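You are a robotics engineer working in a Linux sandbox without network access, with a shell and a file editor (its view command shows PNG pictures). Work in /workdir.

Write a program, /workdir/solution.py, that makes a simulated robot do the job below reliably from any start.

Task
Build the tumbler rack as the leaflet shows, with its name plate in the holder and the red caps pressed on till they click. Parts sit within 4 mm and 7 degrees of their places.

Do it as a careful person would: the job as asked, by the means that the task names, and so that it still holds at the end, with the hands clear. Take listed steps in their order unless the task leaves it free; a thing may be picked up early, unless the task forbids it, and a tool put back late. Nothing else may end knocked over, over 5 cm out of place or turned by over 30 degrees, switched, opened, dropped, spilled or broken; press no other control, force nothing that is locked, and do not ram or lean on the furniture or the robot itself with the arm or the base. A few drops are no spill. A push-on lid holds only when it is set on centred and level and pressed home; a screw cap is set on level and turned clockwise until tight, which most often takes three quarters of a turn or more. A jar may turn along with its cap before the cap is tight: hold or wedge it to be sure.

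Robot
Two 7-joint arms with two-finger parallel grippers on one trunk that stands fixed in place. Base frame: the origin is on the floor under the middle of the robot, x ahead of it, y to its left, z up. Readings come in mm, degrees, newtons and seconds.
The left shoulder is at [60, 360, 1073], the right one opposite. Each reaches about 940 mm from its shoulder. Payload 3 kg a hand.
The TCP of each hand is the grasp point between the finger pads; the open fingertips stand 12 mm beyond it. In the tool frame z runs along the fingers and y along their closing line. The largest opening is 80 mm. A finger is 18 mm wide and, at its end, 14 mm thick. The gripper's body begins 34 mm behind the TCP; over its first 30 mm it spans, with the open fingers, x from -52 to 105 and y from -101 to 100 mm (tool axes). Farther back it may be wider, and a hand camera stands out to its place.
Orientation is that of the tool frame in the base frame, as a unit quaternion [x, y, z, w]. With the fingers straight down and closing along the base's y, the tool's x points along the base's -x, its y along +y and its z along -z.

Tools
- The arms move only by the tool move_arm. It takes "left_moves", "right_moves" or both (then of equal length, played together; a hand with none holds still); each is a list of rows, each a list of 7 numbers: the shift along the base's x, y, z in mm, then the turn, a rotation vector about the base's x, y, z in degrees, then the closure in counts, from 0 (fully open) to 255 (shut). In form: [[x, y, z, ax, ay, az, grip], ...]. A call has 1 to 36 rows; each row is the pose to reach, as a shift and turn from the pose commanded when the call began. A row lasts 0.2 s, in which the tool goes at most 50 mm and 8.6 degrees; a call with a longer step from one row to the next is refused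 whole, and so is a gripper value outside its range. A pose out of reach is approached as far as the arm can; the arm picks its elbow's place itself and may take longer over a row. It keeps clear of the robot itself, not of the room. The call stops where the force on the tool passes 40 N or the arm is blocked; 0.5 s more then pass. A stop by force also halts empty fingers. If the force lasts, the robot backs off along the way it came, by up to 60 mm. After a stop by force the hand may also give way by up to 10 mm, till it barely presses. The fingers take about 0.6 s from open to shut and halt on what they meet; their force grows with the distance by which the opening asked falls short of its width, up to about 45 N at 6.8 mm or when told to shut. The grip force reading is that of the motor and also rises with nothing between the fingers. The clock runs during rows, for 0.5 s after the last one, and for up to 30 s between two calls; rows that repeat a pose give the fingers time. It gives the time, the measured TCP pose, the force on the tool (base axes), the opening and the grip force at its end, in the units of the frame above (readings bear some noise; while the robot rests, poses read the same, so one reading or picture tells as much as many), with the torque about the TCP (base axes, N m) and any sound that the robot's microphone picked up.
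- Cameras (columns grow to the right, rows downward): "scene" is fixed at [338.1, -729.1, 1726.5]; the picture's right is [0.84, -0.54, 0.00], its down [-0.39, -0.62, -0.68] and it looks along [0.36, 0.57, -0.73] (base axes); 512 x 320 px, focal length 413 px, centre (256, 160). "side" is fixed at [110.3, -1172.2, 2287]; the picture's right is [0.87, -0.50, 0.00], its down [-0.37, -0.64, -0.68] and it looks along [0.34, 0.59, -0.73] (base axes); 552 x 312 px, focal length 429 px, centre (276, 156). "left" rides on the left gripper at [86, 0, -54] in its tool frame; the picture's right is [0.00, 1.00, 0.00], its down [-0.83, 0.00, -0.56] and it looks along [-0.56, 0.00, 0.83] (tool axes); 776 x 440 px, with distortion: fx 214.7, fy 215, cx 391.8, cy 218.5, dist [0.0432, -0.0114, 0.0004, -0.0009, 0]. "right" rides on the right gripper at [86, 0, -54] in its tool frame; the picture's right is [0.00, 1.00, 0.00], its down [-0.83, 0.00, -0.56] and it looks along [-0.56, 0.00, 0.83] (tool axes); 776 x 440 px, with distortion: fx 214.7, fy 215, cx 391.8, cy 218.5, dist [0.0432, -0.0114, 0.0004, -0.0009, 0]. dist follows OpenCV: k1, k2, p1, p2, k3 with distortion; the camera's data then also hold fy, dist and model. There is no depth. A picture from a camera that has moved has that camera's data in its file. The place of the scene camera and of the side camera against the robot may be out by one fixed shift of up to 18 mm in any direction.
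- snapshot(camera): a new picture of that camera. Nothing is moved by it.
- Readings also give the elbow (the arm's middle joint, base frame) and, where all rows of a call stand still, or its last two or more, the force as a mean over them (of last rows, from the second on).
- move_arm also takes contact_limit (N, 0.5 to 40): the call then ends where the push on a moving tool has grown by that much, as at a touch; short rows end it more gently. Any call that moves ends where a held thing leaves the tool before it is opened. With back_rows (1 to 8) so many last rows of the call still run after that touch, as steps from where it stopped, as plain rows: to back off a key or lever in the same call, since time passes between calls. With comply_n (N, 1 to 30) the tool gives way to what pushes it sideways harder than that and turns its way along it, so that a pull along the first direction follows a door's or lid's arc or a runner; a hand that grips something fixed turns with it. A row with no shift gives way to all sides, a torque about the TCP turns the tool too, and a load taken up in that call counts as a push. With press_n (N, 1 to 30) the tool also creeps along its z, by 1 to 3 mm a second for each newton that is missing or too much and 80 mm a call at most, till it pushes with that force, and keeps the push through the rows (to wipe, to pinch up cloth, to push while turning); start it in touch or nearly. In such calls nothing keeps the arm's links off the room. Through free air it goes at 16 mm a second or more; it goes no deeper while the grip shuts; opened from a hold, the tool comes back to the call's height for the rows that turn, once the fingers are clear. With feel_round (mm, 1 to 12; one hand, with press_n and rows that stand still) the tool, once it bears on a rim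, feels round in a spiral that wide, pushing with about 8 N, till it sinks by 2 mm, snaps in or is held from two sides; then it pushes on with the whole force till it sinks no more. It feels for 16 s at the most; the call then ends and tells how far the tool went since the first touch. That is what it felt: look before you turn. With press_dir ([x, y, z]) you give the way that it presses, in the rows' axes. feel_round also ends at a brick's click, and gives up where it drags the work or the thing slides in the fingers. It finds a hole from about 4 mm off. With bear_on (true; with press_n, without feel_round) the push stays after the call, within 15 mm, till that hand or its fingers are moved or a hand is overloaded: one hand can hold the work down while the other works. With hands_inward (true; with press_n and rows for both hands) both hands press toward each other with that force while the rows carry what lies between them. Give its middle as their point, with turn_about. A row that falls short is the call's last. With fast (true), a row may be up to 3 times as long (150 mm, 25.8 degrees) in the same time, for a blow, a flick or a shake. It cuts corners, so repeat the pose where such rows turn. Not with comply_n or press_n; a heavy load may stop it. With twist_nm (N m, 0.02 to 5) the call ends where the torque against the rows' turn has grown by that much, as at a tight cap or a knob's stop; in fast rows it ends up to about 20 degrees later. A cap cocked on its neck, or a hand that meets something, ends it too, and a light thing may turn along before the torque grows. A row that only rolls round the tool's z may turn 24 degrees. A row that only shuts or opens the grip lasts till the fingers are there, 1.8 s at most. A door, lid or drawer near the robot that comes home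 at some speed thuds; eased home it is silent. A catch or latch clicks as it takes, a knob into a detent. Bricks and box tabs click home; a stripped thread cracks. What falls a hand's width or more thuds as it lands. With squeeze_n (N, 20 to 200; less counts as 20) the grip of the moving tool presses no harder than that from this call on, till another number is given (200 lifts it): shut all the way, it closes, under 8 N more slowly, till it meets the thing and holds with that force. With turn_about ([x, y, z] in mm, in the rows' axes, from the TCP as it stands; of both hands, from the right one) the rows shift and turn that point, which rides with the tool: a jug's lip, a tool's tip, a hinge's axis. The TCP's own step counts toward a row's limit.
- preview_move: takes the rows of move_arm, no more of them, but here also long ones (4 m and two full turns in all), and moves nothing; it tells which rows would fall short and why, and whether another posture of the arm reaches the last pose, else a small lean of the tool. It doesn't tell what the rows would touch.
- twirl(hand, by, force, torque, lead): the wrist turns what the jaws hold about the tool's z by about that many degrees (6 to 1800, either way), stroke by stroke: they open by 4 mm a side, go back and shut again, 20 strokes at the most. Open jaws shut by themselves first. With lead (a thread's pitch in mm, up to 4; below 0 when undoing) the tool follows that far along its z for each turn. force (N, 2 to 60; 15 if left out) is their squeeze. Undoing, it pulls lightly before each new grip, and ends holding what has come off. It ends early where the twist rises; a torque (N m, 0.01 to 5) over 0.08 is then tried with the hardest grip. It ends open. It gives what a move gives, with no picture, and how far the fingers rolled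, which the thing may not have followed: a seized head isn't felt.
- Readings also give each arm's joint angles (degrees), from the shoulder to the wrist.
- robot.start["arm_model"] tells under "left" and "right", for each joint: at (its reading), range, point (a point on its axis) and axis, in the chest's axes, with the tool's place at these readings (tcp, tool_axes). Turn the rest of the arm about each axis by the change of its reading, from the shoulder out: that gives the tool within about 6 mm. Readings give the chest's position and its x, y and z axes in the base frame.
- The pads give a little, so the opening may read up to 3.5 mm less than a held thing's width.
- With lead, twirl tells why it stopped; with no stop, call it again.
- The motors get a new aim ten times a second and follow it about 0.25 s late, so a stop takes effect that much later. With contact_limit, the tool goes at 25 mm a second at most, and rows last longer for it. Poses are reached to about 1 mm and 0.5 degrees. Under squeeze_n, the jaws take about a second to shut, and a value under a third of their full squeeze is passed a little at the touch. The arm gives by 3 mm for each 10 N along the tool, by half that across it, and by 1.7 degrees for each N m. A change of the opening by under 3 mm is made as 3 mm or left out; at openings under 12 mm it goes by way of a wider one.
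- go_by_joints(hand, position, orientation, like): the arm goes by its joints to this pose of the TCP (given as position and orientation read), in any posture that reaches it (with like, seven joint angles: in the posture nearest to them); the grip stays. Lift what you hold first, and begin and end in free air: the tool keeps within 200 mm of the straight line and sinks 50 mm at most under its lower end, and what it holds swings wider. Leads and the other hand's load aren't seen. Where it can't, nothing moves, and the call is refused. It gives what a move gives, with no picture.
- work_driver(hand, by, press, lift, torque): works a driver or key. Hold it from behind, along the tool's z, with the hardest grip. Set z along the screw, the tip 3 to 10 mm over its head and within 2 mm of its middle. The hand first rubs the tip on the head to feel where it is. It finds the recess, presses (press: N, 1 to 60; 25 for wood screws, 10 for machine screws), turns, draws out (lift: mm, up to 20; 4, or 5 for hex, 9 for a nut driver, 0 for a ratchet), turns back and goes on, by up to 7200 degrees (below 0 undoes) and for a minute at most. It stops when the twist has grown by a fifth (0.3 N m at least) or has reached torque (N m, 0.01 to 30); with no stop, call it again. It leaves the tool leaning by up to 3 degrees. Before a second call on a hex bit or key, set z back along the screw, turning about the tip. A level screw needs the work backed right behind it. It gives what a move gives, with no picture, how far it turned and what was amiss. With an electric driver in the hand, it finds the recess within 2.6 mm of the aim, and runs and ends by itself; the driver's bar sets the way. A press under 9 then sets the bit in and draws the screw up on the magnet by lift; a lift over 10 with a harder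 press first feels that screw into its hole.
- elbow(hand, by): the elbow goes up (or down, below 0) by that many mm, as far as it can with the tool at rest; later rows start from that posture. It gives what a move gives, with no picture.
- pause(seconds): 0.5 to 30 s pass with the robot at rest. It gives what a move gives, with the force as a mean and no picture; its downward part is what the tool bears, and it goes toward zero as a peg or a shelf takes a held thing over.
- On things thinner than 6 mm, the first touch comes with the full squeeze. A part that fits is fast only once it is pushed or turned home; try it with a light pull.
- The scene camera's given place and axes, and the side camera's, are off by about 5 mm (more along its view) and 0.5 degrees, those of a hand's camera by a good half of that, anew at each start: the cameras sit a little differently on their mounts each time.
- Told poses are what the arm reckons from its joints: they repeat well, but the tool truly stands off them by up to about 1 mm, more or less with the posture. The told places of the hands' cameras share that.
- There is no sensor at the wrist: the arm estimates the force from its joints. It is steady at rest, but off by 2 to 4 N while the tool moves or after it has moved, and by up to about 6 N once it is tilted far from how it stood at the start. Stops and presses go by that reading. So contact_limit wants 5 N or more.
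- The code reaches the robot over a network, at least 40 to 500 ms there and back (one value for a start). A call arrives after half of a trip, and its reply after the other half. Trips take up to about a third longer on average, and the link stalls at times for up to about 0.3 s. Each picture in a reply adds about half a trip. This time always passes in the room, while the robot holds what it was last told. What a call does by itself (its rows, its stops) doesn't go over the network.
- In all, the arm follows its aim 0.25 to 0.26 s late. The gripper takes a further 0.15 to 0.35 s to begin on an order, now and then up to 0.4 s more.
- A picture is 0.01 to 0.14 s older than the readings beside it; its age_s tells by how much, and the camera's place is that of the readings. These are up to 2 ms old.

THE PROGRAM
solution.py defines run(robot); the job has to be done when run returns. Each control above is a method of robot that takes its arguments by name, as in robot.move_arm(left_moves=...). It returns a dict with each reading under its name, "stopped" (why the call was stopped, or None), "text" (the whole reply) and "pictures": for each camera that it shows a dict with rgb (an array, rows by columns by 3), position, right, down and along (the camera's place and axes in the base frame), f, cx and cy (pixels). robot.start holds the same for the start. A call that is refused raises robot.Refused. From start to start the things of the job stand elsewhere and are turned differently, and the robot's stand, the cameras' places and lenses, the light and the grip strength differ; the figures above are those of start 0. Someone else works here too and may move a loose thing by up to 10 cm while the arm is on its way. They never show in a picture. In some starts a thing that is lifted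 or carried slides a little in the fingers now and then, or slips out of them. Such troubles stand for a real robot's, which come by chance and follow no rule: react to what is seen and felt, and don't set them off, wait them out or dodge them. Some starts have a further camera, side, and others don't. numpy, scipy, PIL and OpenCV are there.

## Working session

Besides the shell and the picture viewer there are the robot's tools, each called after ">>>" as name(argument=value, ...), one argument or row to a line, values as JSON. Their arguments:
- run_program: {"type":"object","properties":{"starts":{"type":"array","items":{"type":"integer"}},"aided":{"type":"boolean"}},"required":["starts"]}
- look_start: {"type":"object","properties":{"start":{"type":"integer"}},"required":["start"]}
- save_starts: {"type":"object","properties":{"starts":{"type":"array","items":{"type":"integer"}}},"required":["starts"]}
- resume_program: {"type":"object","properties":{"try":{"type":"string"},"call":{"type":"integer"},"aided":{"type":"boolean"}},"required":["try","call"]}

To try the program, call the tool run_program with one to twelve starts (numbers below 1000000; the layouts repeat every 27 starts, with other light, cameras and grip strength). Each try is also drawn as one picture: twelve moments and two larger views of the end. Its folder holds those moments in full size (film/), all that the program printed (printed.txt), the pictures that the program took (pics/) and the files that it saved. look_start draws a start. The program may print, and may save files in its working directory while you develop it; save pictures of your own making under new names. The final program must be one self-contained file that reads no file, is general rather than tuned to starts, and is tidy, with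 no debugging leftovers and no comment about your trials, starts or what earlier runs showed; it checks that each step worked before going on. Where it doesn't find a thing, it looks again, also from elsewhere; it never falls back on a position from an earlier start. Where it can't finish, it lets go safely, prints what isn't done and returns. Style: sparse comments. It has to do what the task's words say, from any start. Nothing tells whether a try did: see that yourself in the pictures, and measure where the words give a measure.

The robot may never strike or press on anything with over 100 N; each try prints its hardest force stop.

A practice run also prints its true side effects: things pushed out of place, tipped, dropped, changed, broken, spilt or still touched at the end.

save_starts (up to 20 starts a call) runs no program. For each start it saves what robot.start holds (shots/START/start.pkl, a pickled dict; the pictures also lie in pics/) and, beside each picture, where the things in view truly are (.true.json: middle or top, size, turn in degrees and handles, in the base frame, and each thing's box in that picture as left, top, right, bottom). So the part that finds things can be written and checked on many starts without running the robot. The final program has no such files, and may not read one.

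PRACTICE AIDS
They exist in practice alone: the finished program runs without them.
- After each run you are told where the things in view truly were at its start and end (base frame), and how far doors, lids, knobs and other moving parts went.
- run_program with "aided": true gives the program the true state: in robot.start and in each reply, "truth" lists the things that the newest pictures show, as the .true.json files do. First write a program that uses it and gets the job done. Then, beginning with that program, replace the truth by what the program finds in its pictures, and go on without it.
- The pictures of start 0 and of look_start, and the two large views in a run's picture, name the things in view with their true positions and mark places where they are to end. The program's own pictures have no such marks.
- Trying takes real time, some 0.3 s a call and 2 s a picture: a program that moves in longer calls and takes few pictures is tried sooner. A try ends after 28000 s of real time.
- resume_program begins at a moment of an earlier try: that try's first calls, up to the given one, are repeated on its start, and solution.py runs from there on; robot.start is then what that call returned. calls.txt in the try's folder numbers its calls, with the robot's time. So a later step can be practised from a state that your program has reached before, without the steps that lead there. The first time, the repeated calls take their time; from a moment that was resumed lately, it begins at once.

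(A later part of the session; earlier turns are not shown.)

```bash
cd /workdir && wc -l src/* && cat src/80_build.py
```

```text
    29 src/00_head.py
    34 src/01_dev.py
   158 src/10_geom.py
   135 src/20_shapes.py
   164 src/30_view.py
   356 src/40_find.py
   177 src/50_arms.py
   360 src/60_scene.py
   397 src/70_plan.py
   494 src/80_build.py
  2304 total
# ---------------------------------------------------------------- the job

PARK = {hand: tool_at((540, 430 * side, 1010)) for hand, side in SIDE.items()}
LOOKOUTS = ((620, 180, 20), (750, 240, 95), (770, 440, 20), (800, 280, -10), (610, 20, 0), (740, 90, 55), (620, 380, 30))
HOVER = 12.0
CAP_PRESS = 30.0
TRIES = 4  # with one hold on a part
PATIENCE = 5  # with one kind of setback


def lookout(hand, x, y, inward, attempt):
    return tool_at((x - 20 * (attempt % 4), y * SIDE[hand], 985 + 12 * (attempt % 3)), -inward * SIDE[hand])


class Builder:
    def __init__(self, robot):
        self.arms = Arms(robot)
        self.scene = Scene(self.arms)
        self.held = {}  # the part in a hand, posed in the tool's frame
        self.grip_gap = {}  # the fingers' gap when they took it
        self.shunned = {hand: [] for hand in HANDS}  # tool poses that did not work
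        self.last_seen = np.zeros(3)
        self.searches = itertools.count()

    # Getting about

    def body(self, hand):
        held = self.held.get(hand)
        gap = max(self.arms.gap(hand), self.arms.opening[hand])
        return join([hand_boxes(round(gap)), box(-9, 9, -gap / 2, gap / 2, -34, 12), held.boxes if held else NO_BOXES])

    def route(self, hand, goal):
        """The rows to a pose, and the room that hand and arm take along them."""
        body = self.body(hand)
        rows = route(hand, self.arms.aim[hand], goal, body, self.scene.obstacles(), hand in self.held)
        return rows, join([placed(pose, body) for pose in rows] + [arm_boxes(hand, pose) for pose in rows])

    def park(self, hand):
        if not close_to(self.arms.aim[hand], PARK[hand], 15, 10):
            self.check(self.arms.play({hand: self.route(hand, PARK[hand])[0]}))
            self.arms.unwind(hand)

    def travel(self, hand, goal, felt=0):
        """Goes to a pose; the last felt millimetres down to it are gone by touch."""
        rows, room = self.route(hand, raised(goal, felt))
        if clearance(room, self.arms.boxes(OTHER[hand])) < 25:
            self.park(OTHER[hand])
        self.check(self.arms.play({hand: rows}))
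        if not close_to(self.arms.tool(hand), rows[-1], 5, 3):
            self.shunned[hand].append(goal)
            raise Setback(f"the {hand} arm fell short")
        if felt:
            self.check(self.arms.move(hand, goal, contact_limit=9))

    def mind_forearm(self, hand, *poses):
        """Gives up nearby poses at which the forearm, turned as it is now, would touch something."""
        last_joint = self.arms.reading[hand + "_joint angles"][6]
        boxes = join(wrist_boxes(hand, pose, last_joint) for pose in poses)
        if clearance(boxes, join([self.scene.ground, self.scene.screens()])) < 3:
            self.shunned[hand] += poses[:1] * 3
            raise Setback(f"the {hand} forearm has no room")

    def check(self, stopped, expected=False):
        """Raises a setback if a held part is gone or barely held, or if a move ended early where that is not expected."""
        for hand, held in list(self.held.items()):
            tool, gap = self.arms.tool(hand), self.arms.gap(hand)
            self.last_seen = apply(tool, held.middle)
            if gap < 2 or "left the tool" in (stopped or ""):
                del self.held[hand]
                raise Setback(f"the {held.shape.name} slipped out")
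            if gap < self.grip_gap[hand] - 3 and abs(gap - held.shape.size[0]) > 1.5:
                self.grip_gap[hand] = gap
                held.pose, held.tries = inv(tool) @ raised(tool @ held.pose, -28), TRIES
                raise Setback(f"the {held.shape.name} has half slipped out")
        if stopped and not expected:
            raise Setback("an arm was stopped")

    # Looking round

    def look_from(self, hand, pose):
        self.arms.opening[hand] = OPEN
        self.travel(hand, pose)
        return self.scene.look(hand)

    def watch(self, hand, point):
        """A picture by this hand of the point, taken along the other hand's closing line if it can be."""
        arms = self.arms
        other = OTHER[hand]
        closing = arms.tool(other)[:3, 1]
        busy = join([arms.boxes(other), placed(arms.tool(other), self.body(other))])
        things = self.scene.screens()
        choices = []
        for heading, distance, height in itertools.product(range(-135, 136, 15), (190, 230, 280), (50, 90, 140)):
            ahead = turn(Z * heading)[:3, 0]
            tool = tool_at(point - distance * ahead + height * Z, heading, 30)
            cost = (strain(hand, tool) - 5 * abs(ahead @ closing) + (distance + height) / 50
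                    + norm(step_between(arms.aim[hand], tool)) / 300)
            choices.append((cost, tool))
        for cost, tool in sorted(choices, key=lambda choice: choice[0]):
            room = join([placed(tool, hand_boxes(OPEN)), arm_boxes(hand, tool)])
            if cost < np.inf and min(clearance(room, busy), clearance(room, things)) > 35:
                rows, room = self.route(hand, tool)
                if clearance(room, busy) > 25 and arms.can_follow(hand, [tool]):
                    arms.opening[hand] = OPEN
                    self.check(arms.play({hand: rows}))
                    return [self.scene.look(hand)]
        return []

    def survey(self):
        scene, views, attempt = self.scene, [], next(self.searches)
        for place in LOOKOUTS[:4]:
            self.check(self.arms.move_both({hand: [lookout(hand, *place, attempt)] * 2 for hand in HANDS}))
            views += [scene.look(hand) for hand in HANDS]
        scene.map_table(views)
        scene.find_in_stands(views)
        self.last_seen = scene.mats["right"][:3, 3]
        for shape in (POST, CAP):
            scene.find_scattered(shape, [view for view in views if view.hand == "right"], self.last_seen, 330)
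        return True

    def seek_rack(self):
        scene, attempt = self.scene, next(self.searches)
        for place, hand in itertools.product(sorted(LOOKOUTS, key=lambda place: place[1])[:3], HANDS):
            if scene.rack_missed and hand not in self.held:
                scene.shows_rack(self.look_from(hand, lookout(hand, *place, attempt)), scene.floor[:3, 3])

    def seek(self, shape):
        """Looks from ever more places, and ever farther round, until all parts of this shape are found."""
        scene, views, attempt = self.scene, [], next(self.searches)
        places = sorted(((hand, lookout(hand, *place, attempt)) for hand in HANDS for place in LOOKOUTS),
                        key=lambda place: norm(apply(place[1], -40 * X) - self.last_seen))
        for count, radius in ((3, 230), (5, 330), (8, 500), (14, 1200)):
            for hand, pose in sorted(places[len(views):count], key=lambda place: place[0]):
                views.append(self.look_from(hand, pose))
            scene.shows_rack(min(views, key=lambda view: norm(view.eye - scene.floor[:3, 3])), scene.floor[:3, 3])
            scene.follow_mats(views)
            scene.forget_absent(views)
            scene.find_in_stands(views)
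            scene.find_scattered(shape, views, self.last_seen, radius)
            if not scene.missing(shape):
                break
        for later in STEPS[STEPS.index(shape) + 1:]:
            scene.find_scattered(later, views, self.last_seen, radius)
        scene.panel_lost = shape in PANELS and scene.missing(shape) > 0

    # Handling the parts

    def touch(self, hand, start, end):
        """Sets the fingertips on a thing that is to be dragged."""
        self.mind_forearm(hand, start, end)
        self.travel(hand, raised(start, 10))
        self.arms.move(hand, raised(start, -4), stride=2.5, contact_limit=6)

    def drag(self, hand, start, end, force):
        """Draws the touched thing along, a little too far as the arm gives; tells whether it came."""
        arms = self.arms
        lead = force / 3 * unit(step_between(start, end)[:3]) + Z * (arms.aim[hand][2, 3] - start[2, 3])
        stopped = arms.move(hand, moved(end, lead), stride=7, press_n=force, press_dir=[0, 0, -1])
        arms.withdraw(hand, 110 * Z)
        return not stopped

    def approach(self, plan, out):
        """Stands off a part and measures it again; from then on it counts as disturbed and the pose as tried."""
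        hand, part, grasp = plan[:3]
        self.last_seen = part.middle
        self.arms.opening[hand] = min(grasp.opening, OPEN)
        self.shunned[hand].append(part.pose @ grasp.pose)
        self.travel(hand, moved(part.pose @ grasp.pose, out * STAND_OFF))
        self.scene.loose.remove(part)
        self.scene.confirm(self.scene.look(hand), part)
        return part.pose @ grasp.pose

    def shove(self, plan):
        step = step_between(plan.part.pose, plan.target)
        start = self.approach(plan, Z)
        self.touch(plan.hand, start, moved(start, step))
        self.drag(plan.hand, start, moved(start, step), 7)
        self.last_seen = plan.part.middle + step[:3]

    def draw_floor_near(self):
        """Slides the floor under the fingertips to where both arms reach all of it."""
        scene, arms = self.scene, self.arms
        goal = scene.work_place()
        off = step_between(scene.floor, goal)
        LOG('floor off', off)  # DEV
        hand = min(HANDS, key=lambda h: (len(self.shunned[h]), -SIDE[h] * (scene.floor[1, 3] + 30)))
        if off[0] > -10 and abs(off[1]) < 12 and abs(off[5]) < 7 or self.shunned[hand]:
            return True
        spot = inv(goal) @ tool_at(goal[:3, 3] + [-2 * GRID, 0, FLOOR_TOP + 12])
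        arms.opening[hand] = 4 * GRID - 10
        self.travel(hand, raised(scene.floor @ spot, 110))
        scene.register(scene.look(hand), scene.floor[:3, 3])
        start, end = scene.floor @ spot, scene.work_place() @ spot
        self.touch(hand, start, end)
        scene.register(scene.look(hand), start[:3, 3])
        if not close_to(scene.floor @ spot, start, 5, 4):
            raise Setback("the rack floor is no longer where it was")
        if self.drag(hand, start, end, 10):
            scene.floor = end @ inv(spot)
        else:
            self.shunned[hand].append(start)
        scene.register(scene.look(hand), scene.floor[:3, 3])
        return False

    def reachable(self, hand, *poses):
        """Asks the robot whether the arm gets to each pose in turn; one that it does not get to is shunned."""
        path = []
        for pose in poses:
            path += [raised(pose, STAND_OFF), pose, raised(pose, STAND_OFF)]
            if not self.arms.can_follow(hand, path):
                self.shunned[hand] += [pose] * 3
                return False
        return True

    def choose(self, shape):
        """The best plan for the part in hand, or else for a loose one."""
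        for _ in range(12):
            planner = Planner(self.scene, shape, self.shunned)
            ways = planner.openings()
            for hand, held in self.held.items():
                grasp = Grasp(inv(held.pose), round(self.arms.gap(hand)), OPEN, 0)
                ways = planner.onward(Plan(hand, Part(shape, self.arms.tool(hand) @ held.pose), grasp))
            _, plan = cheapest(ways)
            cost = _  # DEV
            if not plan:
                return None
            pick, place = plan.part.pose @ plan.grasp.pose, plan.target @ plan.grasp.pose
            LOG('PLAN' if not self.held else ' plan', shape.name, plan.hand, cost, 'from', plan.part.pose, 'to', plan.target, 'seat' if plan.seat else 'HANDOVER' if plan.next_grasp else 'SPOT' if plan.grasp.width else 'SHOVE', 'grasp', plan.grasp.pose[:3, 3], plan.grasp[1:3], lean_and_heading(plan.hand, pick).round(), lean_and_heading(plan.hand, place).round(), spare_reach(plan.hand, pick), spare_reach(plan.hand, place))  # DEV
            self.park(OTHER[plan.hand])
            if not self.held and self.arms.twisted(plan.hand):
                self.park(plan.hand)
            if self.reachable(plan.hand, *[pick] * (not self.held), place):
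                return plan
        return None

    def take(self, plan):
        scene, arms = self.scene, self.arms
        hand, part, grasp = plan[:3]
        out = way_out(part.pose @ grasp.pose)
        self.approach(plan, out)
        poses = straddle(plan)
        self.mind_forearm(hand, *poses)
        above = min(max((corners(part.boxes) - poses[0][:3, 3]) @ out) + 22, STAND_OFF - 5)
        self.check(arms.move(hand, moved(poses[0], out * above), stride=15))
        for pose in poses:
            if pose is poses[0]:
                arms.move_exactly(hand, moved(pose, out * (above - 3)), pose, contact_limit=8)
            else:
                arms.move_exactly(hand, pose, stride=3, contact_limit=8)
            if step_between(pose, arms.tool(hand))[:3] @ out > 2.5:
                raise Setback(f"the fingers did not get round the {part.shape.name}")
        self.seize(hand, part, grasp)
        self.shunned[hand].pop()
        self.check(arms.nudge(hand, Z * 28, stride=10))
        if plan.seat and part.shape in PANELS and any(other.shape in PANELS for other in scene.loose):
            self.slew(plan)

    def slew(self, plan):
        """Turns a panel askew before it goes over the others, so that it cannot get wedged between them."""
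        hand, tool = plan.hand, self.arms.aim[plan.hand]
        swing = lean_and_heading(hand, plan.target @ plan.grasp.pose)[3] - lean_and_heading(hand, tool)[3]
        askew = moved(tool, np.r_[0, 0, 68, 0, 0, 35 if swing > 35 else -35])
        if self.scene.level(plan.part.middle) == TABLE + MAT_TOP and strain(hand, askew) < 3:
            self.travel(hand, askew)

    def seize(self, hand, part, grasp):
        arms = self.arms
        arms.grip(hand, 0)
        if not max(0.65 * grasp.width - 1, grasp.width - 14) < arms.gap(hand) < grasp.width + 4:
            raise Setback(f"the fingers missed the {part.shape.name}")
        self.grip_gap[hand] = arms.gap(hand)
        self.held[hand] = Part(part.shape, clamped(part.shape, inv(arms.tool(hand)) @ part.pose, arms.gap(hand)))

    def release(self, hand, direction=None):
        arms = self.arms
        self.held.pop(hand, None)
        arms.grip(hand, arms.gap(hand) + 13)
        direction = way_out(arms.tool(hand)) if direction is None else direction
        arms.withdraw(hand, 65 * direction)

    def measure_held(self, hand, views, play=0.3):
        held, tool = self.held[hand], self.arms.tool(hand)
        fit = fit_held(held.shape, held.pose, tool, self.arms.gap(hand), views, self.scene.screens(), play)
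        LOG('  held', fit.score, np.array(fit.scores) * 100, fit.count, step_between(held.pose @ shift(*held.shape.middle), inv(tool) @ fit.pose @ shift(*held.shape.middle)), fit.doubt, fit.state[6:])  # DEV
        if fit.score > 0.45:
            held.pose = inv(tool) @ fit.pose
        return fit

    def hand_over(self, plan):
        arms, scene = self.arms, self.scene
        giver, taker, grasp = plan.hand, OTHER[plan.hand], plan.next_grasp
        held, waiting = self.held[giver], plan.target @ grasp.pose @ shift(z=-STAND_OFF)
        self.travel(giver, plan.target @ plan.grasp.pose)
        path = [waiting @ shift(z=-60), waiting]
        if not arms.can_follow(taker, path + [plan.target @ grasp.pose]):
            self.shunned[taker] += [plan.target @ grasp.pose] * 3
            return
        arms.opening[taker] = min(grasp.width + 20, OPEN)
        self.check(arms.play({taker: halting(taker, [arms.aim[taker], *path])}))
        fit = self.measure_held(giver, [scene.look(giver), scene.look(taker)], play=1.2)
        if close_to(fit.pose @ grasp.pose, plan.target @ grasp.pose, 12, 8):
            part = Part(held.shape, moved(fit.pose, fit.view_shifts[1]))
            self.check(arms.move_exactly(taker, part.pose @ grasp.pose @ shift(z=-35)))
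            self.check(arms.move_exactly(taker, part.pose @ grasp.pose, contact_limit=8))
            self.seize(taker, part, grasp)
            self.release(giver, -arms.tool(giver)[:3, 2])
            giver, taker = taker, giver
        self.check(arms.nudge(taker, -80 * arms.tool(taker)[:3, 2]))

    def sight(self, hand, point, watched):
        """Measures the held part against the rack, and returns the rack's pose as this hand has it."""
        scene, held, tool = self.scene, self.held[hand], self.arms.tool(hand)
        views = self.watch(OTHER[hand], apply(tool, held.middle)) if watched else []
        own, screens = scene.look(hand), grown(placed(tool, held.boxes), 3)
        if not any(scene.shows_rack(view, point, screens) for view in [own, *views]):
            raise Setback("the rack is not seen")
        floor = scene.register(own, point, screens, just_seen=True)
        views = list(scene.aligned(views, point, screens))
        for view in views:
            view.camera = floor @ inv(scene.floor) @ view.camera
        self.measure_held(hand, [*views, own])
        return floor

    def height_over(self, hand, target):
        return (self.arms.tool(hand) @ self.held[hand].pose)[2, 3] - target[2, 3]

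    def lower(self, hand, target, depth):
        arms, goal = self.arms, target @ inv(self.held[hand].pose)
        self.mind_forearm(hand, goal)
        if not arms.can_follow(hand, [goal]):
            self.park(OTHER[hand])
        self.check(arms.move_exactly(hand, raised(goal, depth + 9), raised(goal, depth + 5)))
        self.check(arms.move_exactly(hand, raised(goal, depth + 2), raised(goal, -3), contact_limit=10), expected=True)
        LOG('  lowered', step_between(target, arms.tool(hand) @ self.held[hand].pose))  # DEV

    def press(self, hand, **options):
        stopped = self.arms.play({hand: [self.arms.aim[hand]] * 8}, press_n=CAP_PRESS, press_dir=[0, 0, -1], **options)
        self.check(stopped, expected=True)

    def insert(self, plan):
        scene, arms = self.scene, self.arms
        hand, seat = plan.hand, plan.seat
        held, place, planned = self.held[hand], inv(scene.floor) @ plan.target, plan.target @ plan.grasp.pose
        self.travel(hand, raised(planned, seat.depth + HOVER), felt=10)
        seat.tries += 1
        target = self.sight(hand, plan.target[:3, 3] + Z * seat.depth, seat.tries > 1 or seat.shape.period == 180) @ place
        if not close_to(target @ inv(held.pose), planned, 10, 7):
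            return
        arms.clicked = False
        self.lower(hand, target, seat.depth)
        if seat.shape is CAP:
            if -2 < self.height_over(hand, target) - seat.depth < 3:
                self.press(hand, feel_round=5)
            if self.height_over(hand, target) - seat.depth <= -2 and not arms.clicked:
                self.press(hand)
            LOG('  pressed', step_between(target, arms.tool(hand) @ held.pose), arms.clicked)  # DEV
        short = self.height_over(hand, target)
        if seat.shape is CAP and arms.clicked:
            seat.filled = True
            self.release(hand)
        elif seat.shape is not CAP and -2.3 < short < 3:
            self.release(hand)
            self.verify(hand, seat)
        else:
            held.tries += 1
            self.shunned[hand] += [planned] * (seat.tries > 1)
            self.check(arms.withdraw(hand, Z * (seat.depth + HOVER - short)))

    def verify(self, hand, seat):
        scene, views = self.scene, []
        point, room = apply(scene.floor, seat.middle), placed(scene.floor, seat.boxes)
        for look in (lambda: [scene.look(hand)], lambda: self.watch(OTHER[hand], point)):
            views += scene.aligned(look(), point, room)
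            part, off = scene.inspect(views, seat) if views else (None, np.inf)
            if off < 3:
                seat.filled = True
                return
        scene.loose += [part] if part else []
        raise Setback(f"the {seat.shape.name} is not in its place")

    def set_down(self, plan):
        self.travel(plan.hand, raised(plan.target @ plan.grasp.pose, 25))
        self.measure_held(plan.hand, [self.scene.look(plan.hand)])
        self.lower(plan.hand, plan.target, 5)
        self.release(plan.hand)
        self.scene.loose.append(Part(plan.part.shape, plan.target))

    def put_aside(self, hand):
        """Puts the held part down as it hangs, on a free place nearby and away from the table's edge."""
        scene, arms, body = self.scene, self.arms, self.body(hand)
        tool = arms.tool(hand)
        if tool[2, 2] > -0.6:
            tool = tool_at(tool[:3, 3], lean_and_heading(hand, tool)[3])
        low = raised(tool, TABLE + 25 - corners(placed(tool, body))[:, 2].min())
        offsets = lattice((600, -400), (800, 400), 40).reshape(-1, 2) + (0, scene.floor[1, 3]) - low[:2, 3]
        inland = scene.corner[0, 3] + 140 - low[0, 3]
        for spot in (shift(*off) @ low for off in sorted(offsets, key=lambda off: norm(off) + 4 * max(inland - off[0], 0))):
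            if strain(hand, spot) < np.inf and clearance(placed(spot, grown(body, 25)), scene.screens()) > 0:
                self.travel(hand, spot)
                break
        self.check(arms.nudge(hand, Z * (TABLE - arms.aim[hand][2, 3]), contact_limit=6), expected=True)
        self.release(hand)

    def back_off(self):
        """Frees the hands after a setback."""
        arms, things = self.arms, self.scene.obstacles()
        for hand in HANDS:
            with contextlib.suppress(Setback):
                if hand in self.held:
                    self.check(arms.withdraw(hand, 35 * Z))
                    in_place = self.measure_held(hand, [self.scene.look(hand)]).score > 0.38
                    self.held[hand].tries += 1 if in_place else 2
            if hand not in self.held and (not arms.opening[hand]
                                          or clearance(placed(arms.tool(hand), self.body(hand)), things) < 10):
                self.release(hand)

    def advance(self, shape, wanted):
        """Takes one step with a part of this shape; true once fewer than wanted are left to fit."""
        if not self.held: LOG.mark(self.scene)  # DEV
        if self.scene.rack_missed > 1:
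            self.seek_rack()
        if not self.held and self.scene.missing(shape):
            self.seek(shape)
        if len(self.scene.open_seats(shape)) < wanted:
            return True
        plan = all(held.tries < TRIES for held in self.held.values()) and self.choose(shape)
        if not plan:
            for hand in list(self.held):
                self.put_aside(hand)
            self.scene.loose = [part for part in self.scene.loose if part.shape is not shape]
            raise Setback(f"no way is found to bring the next {shape.name} to its place")
        if not plan.grasp.width:
            self.shove(plan)
        elif not self.held:
            self.take(plan)
        elif plan.seat:
            self.insert(plan)
        elif plan.next_grasp:
            self.hand_over(plan)
        else:
            self.set_down(plan)
        return len(self.scene.open_seats(shape)) < wanted

    def persist(self, action, rounds):
        """Repeats an action until it reports that it is done, unless one setback keeps coming back."""
        setbacks = collections.Counter()
        for _ in range(rounds):
            try:
                if action():
                    return
            except (Setback, ValueError) as setback:
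                print(f"Setback: {setback}.")
                LOG('SETBACK', setback, '' if isinstance(setback, Setback) else traceback.format_exc())  # DEV
                self.back_off()
                setbacks[str(setback)] += 1
                if setbacks[str(setback)] > PATIENCE:
                    break
        raise Setback("too many tries have failed")

    def build(self):
        if self.arms.reading['time_s'] > 1:  # DEV
            name = min(os.listdir('/workdir/resume'), key=lambda n: abs(float(n[:-4]) - self.arms.reading['time_s'])); LOG('RESUME', name, self.arms.reading['time_s'])  # DEV
            LOG.restore(self.scene, pickle.load(open('/workdir/resume/' + name, 'rb'))); self.survey = lambda: True  # DEV
            if any(seat.filled for seat in self.scene.seats): self.draw_floor_near = lambda: True  # DEV
        self.persist(self.survey, 4)
        LOG.mark(self.scene)  # DEV
        with contextlib.suppress(Setback):
            self.persist(self.draw_floor_near, 6)
        for shape in STEPS:
            self.last_seen = self.scene.mats["left" if shape in PANELS else "right"][:3, 3]
            while wanted := len(self.scene.open_seats(shape)):
                self.persist(functools.partial(self.advance, shape, wanted), 40)

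    def finish(self):
        for hand in list(self.held):
            with contextlib.suppress(Setback):
                self.put_aside(hand)
        for hand in HANDS:
            with contextlib.suppress(Setback):
                self.back_off()
                self.park(hand)
        undone = collections.Counter(seat.shape.name for seat in self.scene.seats if not seat.filled)
        print("Not fitted: " + ", ".join(f"{n} x {name}" for name, n in undone.items()) if undone else "The rack is built.")


def run(robot):
    robot = LOG.start(robot)  # DEV
    builder = Builder(robot)
    try:
        builder.build()
    except Setback as setback:
        print(f"Giving up: {setback}.")
    finally:
        builder.finish()
```

```bash
cd /workdir && cat src/00_head.py src/10_geom.py src/20_shapes.py src/30_view.py
```

```text
"""Builds the tumbler rack: name plate, posts, walls, lower and upper dividers, caps.

Lengths are in mm and angles in degrees; poses are 4x4 matrices in the base frame.
"""
import collections
import contextlib
import copy
import functools
import heapq
import itertools
import re

import cv2
import numpy as np
from scipy import ndimage
from scipy.optimize import least_squares
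from scipy.spatial.transform import Rotation

X, Y, Z = np.eye(3)
TABLE = 740.0
HANDS = ("right", "left")
OTHER = {"left": "right", "right": "left"}
SIDE = {"left": 1, "right": -1}


class Setback(Exception):
    """A step did not work out; it may be tried again after a new look."""


# ---------------------------------------------------------------- geometry

def norm(v):
    return np.linalg.norm(v, axis=-1)


def unit(v):
    v = np.asarray(v, float)
    return v / np.maximum(norm(v), 1e-9)[..., None]


def shift(x=0.0, y=0.0, z=0.0):
    pose = np.eye(4)
    pose[:3, 3] = x, y, z
    return pose


def turn(vector):
    pose = np.eye(4)
    pose[:3, :3] = cv2.Rodrigues(np.radians(np.asarray(vector, float)))[0]
    return pose


def upright(x, y, z, yaw=0.0):
    return shift(x, y, z) @ turn(Z * yaw)


def inv(pose):
    back = np.eye(4)
    back[:3, :3] = pose[:3, :3].T
    back[:3, 3] = -pose[:3, :3].T @ pose[:3, 3]
    return back


def apply(pose, points):
    return np.asarray(points, float) @ pose[:3, :3].T + pose[:3, 3]


def moved(pose, step):
    """The pose shifted by step[:3] and turned about its own origin by step[3:]."""
    new = pose.copy()
    new[:3, 3] += step[:3]
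    if len(step) > 3:
        new[:3, :3] = turn(step[3:6])[:3, :3] @ pose[:3, :3]
    return new


def step_between(a, b):
    spin = Rotation.from_matrix(b[:3, :3] @ a[:3, :3].T).as_rotvec(degrees=True)
    return np.r_[b[:3, 3] - a[:3, 3], spin]


def close_to(a, b, distance, angle):
    step = step_between(a, b)
    return norm(step[:3]) < distance and norm(step[3:]) < angle


def raised(pose, by):
    return shift(z=by) @ pose


def yaw_of(pose):
    return np.degrees(np.arctan2(pose[1, 0], pose[0, 0]))


def tilt_of(pose):
    return np.degrees(np.arccos(np.clip(pose[2, 2], -1, 1)))


def wrap(angle, period=360.0):
    return (angle + period / 2) % period - period / 2


def tool_at(point, heading=0.0, pitch=0.0):
    """A tool pose with the camera facing along heading and the fingers pitched that way."""
    return upright(*point, heading) @ turn(Y * (180 - pitch))


def box(x0, x1, y0, y1, z0, z1):
    """A box as rows: middle, its three axes, half sizes."""
    low, high = np.array([x0, y0, z0], float), np.array([x1, y1, z1], float)
    return np.vstack([(low + high) / 2, np.eye(3), np.abs(high - low) / 2])[None]


NO_BOXES = np.zeros((0, 5, 3))
CORNERS = np.array(list(itertools.product((-1, 1), repeat=3)), float)


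def join(groups):
    return np.concatenate([NO_BOXES, *groups])


def placed(pose, boxes):
    new = boxes.copy()
    new[:, :4] = boxes[:, :4] @ pose[:3, :3].T
    new[:, 0] += pose[:3, 3]
    return new


def grown(boxes, by):
    new = boxes.copy()
    new[:, 4] += by
    return new


def corners(boxes):
    return (boxes[:, None, 0] + (CORNERS * boxes[:, None, 4]) @ boxes[:, 1:4]).reshape(-1, 3)


def clearances(a, b, enough=40.0):
    """For each box of a, a lower bound on its distance from the boxes of b, by separating axes."""
    span_a = np.einsum("nij,ni->nj", np.abs(a[:, 1:4]), a[:, 4])
    span_b = np.einsum("nij,ni->nj", np.abs(b[:, 1:4]), b[:, 4])
    apart = (np.abs(a[:, None, 0] - b[None, :, 0]) - span_a[:, None] - span_b[None]).max(-1)
    least = np.full(len(a), float(enough))
    i, j = np.nonzero(apart < enough)
    if len(i):
        a, b = a[i], b[j]
        between = b[:, 0] - a[:, 0]
        crossed = np.cross(a[:, 1:4, None], b[:, None, 1:4]).reshape(-1, 9, 3)
        axes = unit(np.concatenate([a[:, 1:4], b[:, 1:4], crossed + 1e-6, between[:, None] + 1e-6], 1))
        gap = np.abs(np.einsum("nkj,nj->nk", axes, between))
        for one in (a, b):
            gap -= np.einsum("nki,ni->nk", np.abs(axes @ one[:, 1:4].transpose(0, 2, 1)), one[:, 4])
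        np.minimum.at(least, i, np.maximum(gap.max(1), apart[i, j]))
    return least


def clearance(a, b, enough=40.0):
    return clearances(a, b, enough).min()


def free_sight(eye, rays, boxes):
    """How far each unit ray from the eye goes before it meets a box."""
    free = np.full(len(rays), 5000, np.float32)
    for middle, *axes, half in boxes:
        to_box, axes = middle - eye, np.array(axes)
        tangent = to_box @ to_box - half @ half
        near = np.nonzero(rays @ to_box > (np.sqrt(tangent) if tangent > 0 else -np.inf))[0]
        if len(near):
            start, way = -axes @ to_box, rays[near] @ axes.T + 1e-9
            t0, t1 = (-half - start) / way, (half - start) / way
            enter, leave = np.minimum(t0, t1).max(1), np.maximum(t0, t1).min(1)
            free[near] = np.minimum(free[near], np.where((enter < leave) & (enter > 0), enter, np.inf))
    return free


def hidden(points, eye, boxes):
    return free_sight(eye, unit(points - eye), boxes) < norm(points - eye)


def inside(points, boxes):
    within = np.zeros(len(points), bool)
    for middle, *axes, half in boxes:
        within |= (np.abs((points - middle) @ np.array(axes).T) < half).all(1)
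    return within


# ---------------------------------------------------------------- the parts
# Each part has its origin in the middle of its underside. An edge sample is a row of
# point, tangent, the normals of its two faces, and 1 where the first face is the brighter.

POST_PITCH, NOTCH, GRID = 118.0, 118.0 / 3, 216 / 11
FLOOR_TOP, TENON, POST_TOP, PEG_TOP = 24.0, 18.0, 98.0, 107.0
MAT_TOP = 8.0


def edge(a, b, first, second, spacing, brighter=0):
    a, b = np.array(a, float), np.array(b, float)
    count = max(1, int(norm(b - a) / spacing))
    points = a + (b - a) * ((np.arange(count) + 1) / (count + 1))[:, None]
    return np.hstack([points, np.tile(np.r_[unit(b - a), unit(first), unit(second), brighter], (count, 1))])


def rim(outline, z, facing, spacing, brighter=0):
    """The edges round a level face; the outline has the face on its left."""
    rows = []
    for a, b in zip(outline, np.roll(outline, -1, 0)):
        outward = np.cross([b[0] - a[0], b[1] - a[1], 0], Z)
        rows.append(edge([*a, z], [*b, z], Z * facing, outward, spacing, brighter))
    return np.vstack(rows)


def ribs(outline, z0, z1, spacing):
    rows = []
    for a, b, c in zip(np.roll(outline, 1, 0), np.array(outline), np.roll(outline, -1, 0)):
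        before, after = np.cross([*(b - a), 0], Z), np.cross([*(c - b), 0], Z)
        if np.cross(before, after)[2] > 0:
            rows.append(edge([*b, z0], [*b, z1], before, after, spacing))
    return np.vstack(rows)


def prism(outline, z0, z1, spacing):
    return np.vstack([rim(outline, z0, -1, spacing), rim(outline, z1, 1, spacing), ribs(outline, z0, z1, spacing)])


def rectangle(x0, x1, y0, y1):
    return [(x0, y0), (x1, y0), (x1, y1), (x0, y1)]


def square(half, x=0.0, y=0.0):
    return rectangle(x - half, x + half, y - half, y + half)


def circle(radius, count):
    angles = np.arange(count) * 2 * np.pi / count
    return np.c_[np.cos(angles), np.sin(angles)] * radius / np.cos(np.pi / count)


def fourfold(points):
    return [(x * c - y * s, x * s + y * c) for c, s in ((1, 0), (0, 1), (-1, 0), (0, -1)) for x, y in points]


def placed_edges(pose, edges):
    new = edges.copy()
    new[:, :12] = (edges[:, :12].reshape(-1, 3) @ pose[:3, :3].T).reshape(-1, 12)
    new[:, :3] += pose[:3, 3]
    return new


class Shape:
    """Edges to fit, boxes to keep clear of, skin points that show the colour and halo points that do not."""

    def __init__(self, name, colour, edges, boxes, period=360, skin=None, halo=np.zeros((0, 3))):
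        self.name, self.colour, self.period, self.halo = name, colour, period, halo
        self.edges, self.boxes = np.vstack(edges), join(boxes)
        self.low, self.high = corners(self.boxes).min(0), corners(self.boxes).max(0)
        self.middle, self.size = (self.low + self.high) / 2, self.high - self.low
        some = self.edges[np.linspace(0, len(self.edges) - 1, 48).astype(int)]
        self.skin = some[:, :3] - some[:, 6:9] - some[:, 9:12] if skin is None else skin

    def swung(self, vector, pivot=None):
        pivot = self.middle if pivot is None else pivot
        return shift(*pivot) @ turn(vector) @ shift(*-pivot)


def face_band(half, z0, z1, spacing):
    return apply(turn(X * 90), rim(rectangle(-half, half, z0, z1), 0, 1, spacing)[:, :3])


def floor_shape():
    bars = np.arange(-6, 7) * GRID
    gaps = [(max(a + 3, -108), min(b - 3, 108)) for a, b in zip(bars, bars[1:])]
    holes = [rectangle(*u, *v) for u in gaps for v in gaps if min(abs(sum(u)), abs(sum(v))) < 200]
    holes += [square(8.9, *at) for at in square(POST_PITCH)]
    edges = [rim(hole[::-1], FLOOR_TOP, 1, 8, 1) for hole in holes] + [rim(square(135), FLOOR_TOP, 1, 14)]
    return Shape("rack floor", "tan", edges, [box(-135, 135, -135, 135, 0, FLOOR_TOP), HOLDER.boxes])


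def post_shape():
    def section(groove):
        return fourfold([(14, -14), (14, -groove), (8, -groove), (8, groove), (14, groove)])
    edges = [rim(section(5.9), POST_TOP, 1, 2.5), rim(section(3.9), TENON, -1, 3), rim(circle(4, 12), PEG_TOP, 1, 9),
             ribs(section(3.9), TENON, POST_TOP - 3, 5), ribs(square(8), 3, TENON, 4)]
    boxes = [box(-14, 14, -14, 14, TENON, POST_TOP), box(-8, 8, -8, 8, 0, TENON), box(-5, 5, -5, 5, POST_TOP, PEG_TOP)]
    return Shape("corner post", "tan", edges, boxes, 90)


def panel_shape(name, colour, half_outline, thickness, window_top, boxes):
    outline = half_outline + [(-x, z) for x, z in half_outline[::-1]]
    half = thickness / 2
    edges = [rim(outline, side * half, side, 5) for side in (-1, 1)] + [ribs(outline, -half, half, 1.6)]
    for x in np.add.outer([-75.3, 0, 75.3], [-21, -7, 7, 21]).ravel():
        edges += [rim(rectangle(x - 3, x + 3, 12, window_top)[::-1], side * half, side, 20) for side in (-1, 1)]
    return Shape(name, colour, [placed_edges(turn(X * 90), np.vstack(edges))], boxes, 180,
                 face_band(105, 3, 75, 14), face_band(max(outline)[0] + 6, -7, 85, 20))


def notch(mouth, bottom):
    lead = mouth + 3.5 * np.sign(bottom - mouth)
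    side = [(5.2, mouth), (3.2, lead), (3.2, bottom)]
    return [(NOTCH + x, z) for x, z in side] + [(NOTCH - x, z) for x, z in side[::-1]]


DIVIDER_END = [(112, 0), (114, 3.5), (114, 59), (124, 59), (126, 62), (126, 78)]
DIVIDER_BOXES = [box(-114, 114, -2.5, 2.5, 0, 59), box(-126, 126, -2.5, 2.5, 59, 78)]
HOLDER = Shape("holder", "tan", [rim(rectangle(-146, -138, -31, 31)[::-1], FLOOR_TOP, 1, 3, 1)],
               [box(-149, -135, -34, 34, 0, FLOOR_TOP)])
FLOOR = floor_shape()
POST = post_shape()
WALL = panel_shape("rack wall", "green", [(107, 0), (109, 3.5), (109, 79)] + notch(79, 57), 6, 63,
                   [box(-109, 109, -3, 3, 0, 79)])
LOWER = panel_shape("lower divider", "yellow", DIVIDER_END + notch(78, 38), 5, 62, DIVIDER_BOXES)
UPPER = panel_shape("upper divider", "blue", notch(0, 40)[::-1] + DIVIDER_END, 5, 62, DIVIDER_BOXES)
PLATE = Shape("name plate", "white", [prism(rectangle(-30, 30, -2.5, 2.5), 0, 50, 2.4)],
              [box(-30, 30, -2.5, 2.5, 0, 50)], 180, face_band(27, 3, 47, 6), face_band(38, -8, 58, 9))
CAP = Shape("post cap", "red", [rim(circle(17, 40), 0, -1, 9), rim(circle(17, 40), 12, 1, 9)],
            [placed(turn(Z * a), box(-16.6, 16.6, -6.9, 6.9, 0, 14)) for a in (0, 45, 90, 135)], 0)
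MAT = Shape("mat", None, [prism(rectangle(-149, 149, -129, 129), 0, MAT_TOP, 6)], [box(-149, 149, -129, 129, 0, MAT_TOP)])
PANELS = (WALL, LOWER, UPPER)
STEPS = (PLATE, POST, *PANELS, CAP)


# ---------------------------------------------------------------- pictures

COLOURS = {"tan": (40, 22, 0.13, 0.62), "red": (2, 13, 0.3, 1), "green": (135, 35, 0.25, 1),
           "yellow": (47, 14, 0.5, 1), "blue": (220, 25, 0.3, 1)}  # hue, its spread, least and most saturation
MOUNT = shift(86, 0, -54) @ turn(Y * -34.16) @ turn(Z * 90)
FINGER = ((9, 12, 0, 12.3), (9, 14, -8, 0), (10, 17, -13, -8), (10.5, 21.5, -18, -13), (10.5, 26, -36, -18))
PALM = join([box(-18, 18, -102, 102, -52, -34), box(-26, 26, -104, 104, -126, -52), box(-53, -26, -20, 20, -88, -46.5),
             box(26, 80, -10, 10, -98, -66), placed(MOUNT, box(-22, 22, -13, 13, -25, -2)),
             box(-46, 46, -46, 46, -260, -100)])


def finger_boxes(gap):
    return join(box(-half, half, side * gap / 2, side * (gap / 2 + thick), z0, z1)
                for side in (-1, 1) for half, thick, z0, z1 in FINGER)


@functools.cache
def hand_boxes(gap):
    return join([finger_boxes(gap), PALM])


class View:
    def __init__(self, picture, camera, screens=NO_BOXES):
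        self.picture, self.camera, self.screens = picture, camera, screens
        self.rgb = cv2.GaussianBlur(np.asarray(picture["rgb"], np.float32), (0, 0), 0.6)

    def hsv(self):
        high, low = self.rgb.max(-1), self.rgb.min(-1)
        grey = self.rgb[(high < 235) & (high > 70) & (high - low < 0.2 * high)]
        cast = np.median(grey / grey.mean(-1, keepdims=True), 0) if len(grey) else 1
        return cv2.cvtColor(np.float32(self.rgb / cast / 255), cv2.COLOR_RGB2HSV).transpose(2, 0, 1)

    def mask(self, colour):
        hue, saturation, value = self.hsv
        middle, spread, least, most = COLOURS[colour]
        return (abs(wrap(hue - middle)) < spread) & (saturation > least) & (saturation <= most) & (value > 0.06)

    def rays(self):
        """Unit rays in the camera's frame, one for each block of 2 x 2 pixels."""
        picture = self.picture
        lens = np.array([[picture["f"], 0, picture["cx"]], [0, picture["fy"], picture["cy"]], [0, 0, 1.0]])
        pixels = np.mgrid[1:self.rgb.shape[0]:2, 1:self.rgb.shape[1]:2][::-1].reshape(2, -1).T.astype(float)
        flat = cv2.undistortPoints(pixels[:, None].copy(), lens, np.array(picture["dist"]))[:, 0]
        return unit(np.c_[flat, np.ones(len(flat))])

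    def distances(self, boxes):
        """Per pixel, the distance to the nearest of the boxes."""
        rows, columns = self.rgb.shape[:2]
        free = free_sight(self.eye, self.rays @ self.camera[:3, :3].T, boxes).reshape(rows // 2, -1)
        return cv2.resize(free, (columns, rows), interpolation=cv2.INTER_NEAREST)

    def shows(self, boxes):
        return self.distances(boxes) < 2000

    @property
    def eye(self):
        return self.camera[:3, 3]

    def project(self, points):
        """Pixels of the points, and which of them lie in the picture."""
        local = (points - self.eye) @ self.camera[:3, :3]
        depth = np.maximum(local[..., 2], 1e-3)
        x, y = np.clip(local[..., 0] / depth, -3, 3), np.clip(local[..., 1] / depth, -3, 3)
        k1, k2, p1, p2, k3 = self.picture["dist"]
        r2 = x * x + y * y
        bulge = 1 + r2 * (k1 + r2 * (k2 + r2 * k3))
        u = self.picture["f"] * (x * bulge + 2 * p1 * x * y + p2 * (r2 + 2 * x * x))
        v = self.picture["fy"] * (y * bulge + p1 * (r2 + 2 * y * y) + 2 * p2 * x * y)
        u, v = u + self.picture["cx"] - 0.5, v + self.picture["cy"] - 0.5
        rows, columns = self.rgb.shape[:2]
        return np.stack([u, v], -1), (depth > 10) & (r2 < 3.6) & (u > 4) & (u < columns - 5) & (v > 4) & (v < rows - 5)

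    def sees(self, points, screens=NO_BOXES):
        pixels, clear = self.project(points)
        clear[clear] = ~hidden(points[clear], self.eye, join([self.screens, screens]))
        return pixels, clear


def sample(image, pixels):
    flat = pixels.reshape(-1, 2).astype(np.float32)
    padded = np.resize(flat, (-(-max(len(flat), 1) // 512), 512, 2))
    values = cv2.remap(image, padded, None, cv2.INTER_LINEAR, borderMode=cv2.BORDER_REPLICATE)
    return values.reshape(-1, *image.shape[2:])[:len(flat)].reshape(*pixels.shape[:-1], *image.shape[2:])


def visible_edges(view, shape, pose, screens):
    edges = placed_edges(pose, shape.edges)
    sight = unit(view.eye - edges[:, :3])
    first, second = (sight * edges[:, 6:9]).sum(1), (sight * edges[:, 9:12]).sum(1)
    index = np.nonzero((np.maximum(first, second) > 0.05) & view.project(edges[:, :3])[1]
                       & (np.abs((sight * edges[:, 3:6]).sum(1)) < 0.97))[0]
    lifted = edges[index, :3] + 0.5 * (edges[index, 6:9] + edges[index, 9:12])
    return index[~hidden(lifted, view.eye, join([view.screens, screens, placed(pose, shape.boxes)]))]


class Trace:
    """The picture's edges that lie near the edges of a shape."""

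    def __init__(self, view, shape, pose, index, reach):
        edges = placed_edges(pose, shape.edges[index])
        self.view, self.points = view, shape.edges[index, :3]
        self.pixels = view.project(edges[:, :3])[0]
        along = unit(view.project(edges[:, :3] + 0.2 * edges[:, 3:6])[0] - self.pixels)
        self.normals = np.c_[-along[:, 1], along[:, 0]]
        inward = view.project(edges[:, :3] - 0.2 * edges[:, 9:12])[0] - self.pixels
        self.normals *= np.where((inward * self.normals).sum(1) < 0, -1, 1)[:, None]
        offsets = np.arange(-2 * reach - 2, 2 * reach + 3) / 2
        profile = sample(view.rgb, self.pixels[:, None] + offsets[:, None] * self.normals[:, None])
        change = profile[:, 2:] - profile[:, :-2]
        slope = np.where(edges[:, 12:] != 0, edges[:, 12:] * change.mean(-1), norm(change) / 3 ** 0.5)
        before, here, after = slope[:, :-2], slope[:, 1:-1], slope[:, 2:]
        peak = (here > before) & (here >= after) & (here > 3) & (here > 0.25 * here.max(1, keepdims=True, initial=0))
        self.found = np.where(peak, offsets[2:-2] + 0.25 * (after - before)
                              / np.maximum(2 * here - before - after, 1e-6), 1e3)
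        self.strength = np.clip(here / 10, 0, 1)

    def misses(self, pose):
        """Per sample: how far the nearest edge lies from it in pixels, and how plain that edge is."""
        now = ((self.view.project(apply(pose, self.points))[0] - self.pixels) * self.normals).sum(1)
        best = np.abs(self.found - now[:, None]).argmin(1)
        rows = np.arange(len(best))
        return self.found[rows, best] - now, self.strength[rows, best]

    def slopes(self, pose, pivot):
        points = apply(pose, self.points)
        pixels = self.view.project(points[:, None] + np.vstack([np.zeros(3), 0.1 * np.eye(3)]))[0]
        by_shift = ((pixels[:, 1:] - pixels[:, :1]) * self.normals[:, None]).sum(-1) / 0.1
        return np.hstack([by_shift, np.radians(np.cross(points - pivot, by_shift))])


class Fit:
    """Fits a shape's edges to pictures; slack is the doubt on the guess along and about the frame's axes."""

    def __init__(self, shape, guess, views, slack, screens=NO_BOXES, reaches=(5, 3, 2), frame=None, play=0.3):
        frame = shift(*guess[:3, 3]) if frame is None else frame
        axes = np.kron(np.eye(2), frame[:3, :3])
        prior = np.diag(1 / np.r_[slack, np.full(3 * len(views), play)] ** 2)
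        state, pose = np.zeros(len(prior)), guess
        for reach in reaches:
            traces = [Trace(v, shape, pose, visible_edges(v, shape, pose, screens), reach) for v in views]
            for width in (0.7 * reach, 0.5 * reach, 0.35 * reach, 0.25 * reach):
                normal, pull = prior.copy(), -prior @ state
                for k, trace in enumerate(traces):
                    own = np.r_[0:6, 6 + 3 * k:9 + 3 * k]
                    seen = moved(pose, state[own[6:]])
                    miss, strength = trace.misses(seen)
                    slopes = trace.slopes(seen, frame[:3, 3] + axes[:3, :3] @ state[:3])
                    slopes = np.hstack([slopes @ axes, slopes[:, :3]])
                    weight = strength / (1 + (miss / width) ** 2) ** 2 / max(width, 1.0) ** 2
                    normal[np.ix_(own, own)] += slopes.T @ (slopes * weight[:, None])
                    pull[own] += slopes.T @ (weight * miss)
                state += np.linalg.solve(normal, pull)
                pose = moved(frame, axes @ state[:6]) @ inv(frame) @ guess
        self.pose, self.view_shifts = pose, state[6:].reshape(-1, 3)
        self.traces, self.state, self.doubt = traces, state, np.sqrt(np.diag(np.linalg.inv(normal))[:6])  # DEV
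        hits = [trace.misses(moved(pose, by)) for trace, by in zip(traces, self.view_shifts)]
        hits = [np.minimum(1, 2 * strength) * np.exp(-(miss / 0.9) ** 2) for miss, strength in hits]
        self.scores = [h.sum() / max(len(h), 12) for h in hits]  # DEV
        self.count = sum(len(h) for h in hits)
        self.score = sum(h.sum() for h in hits) / max(self.count, 20)
```

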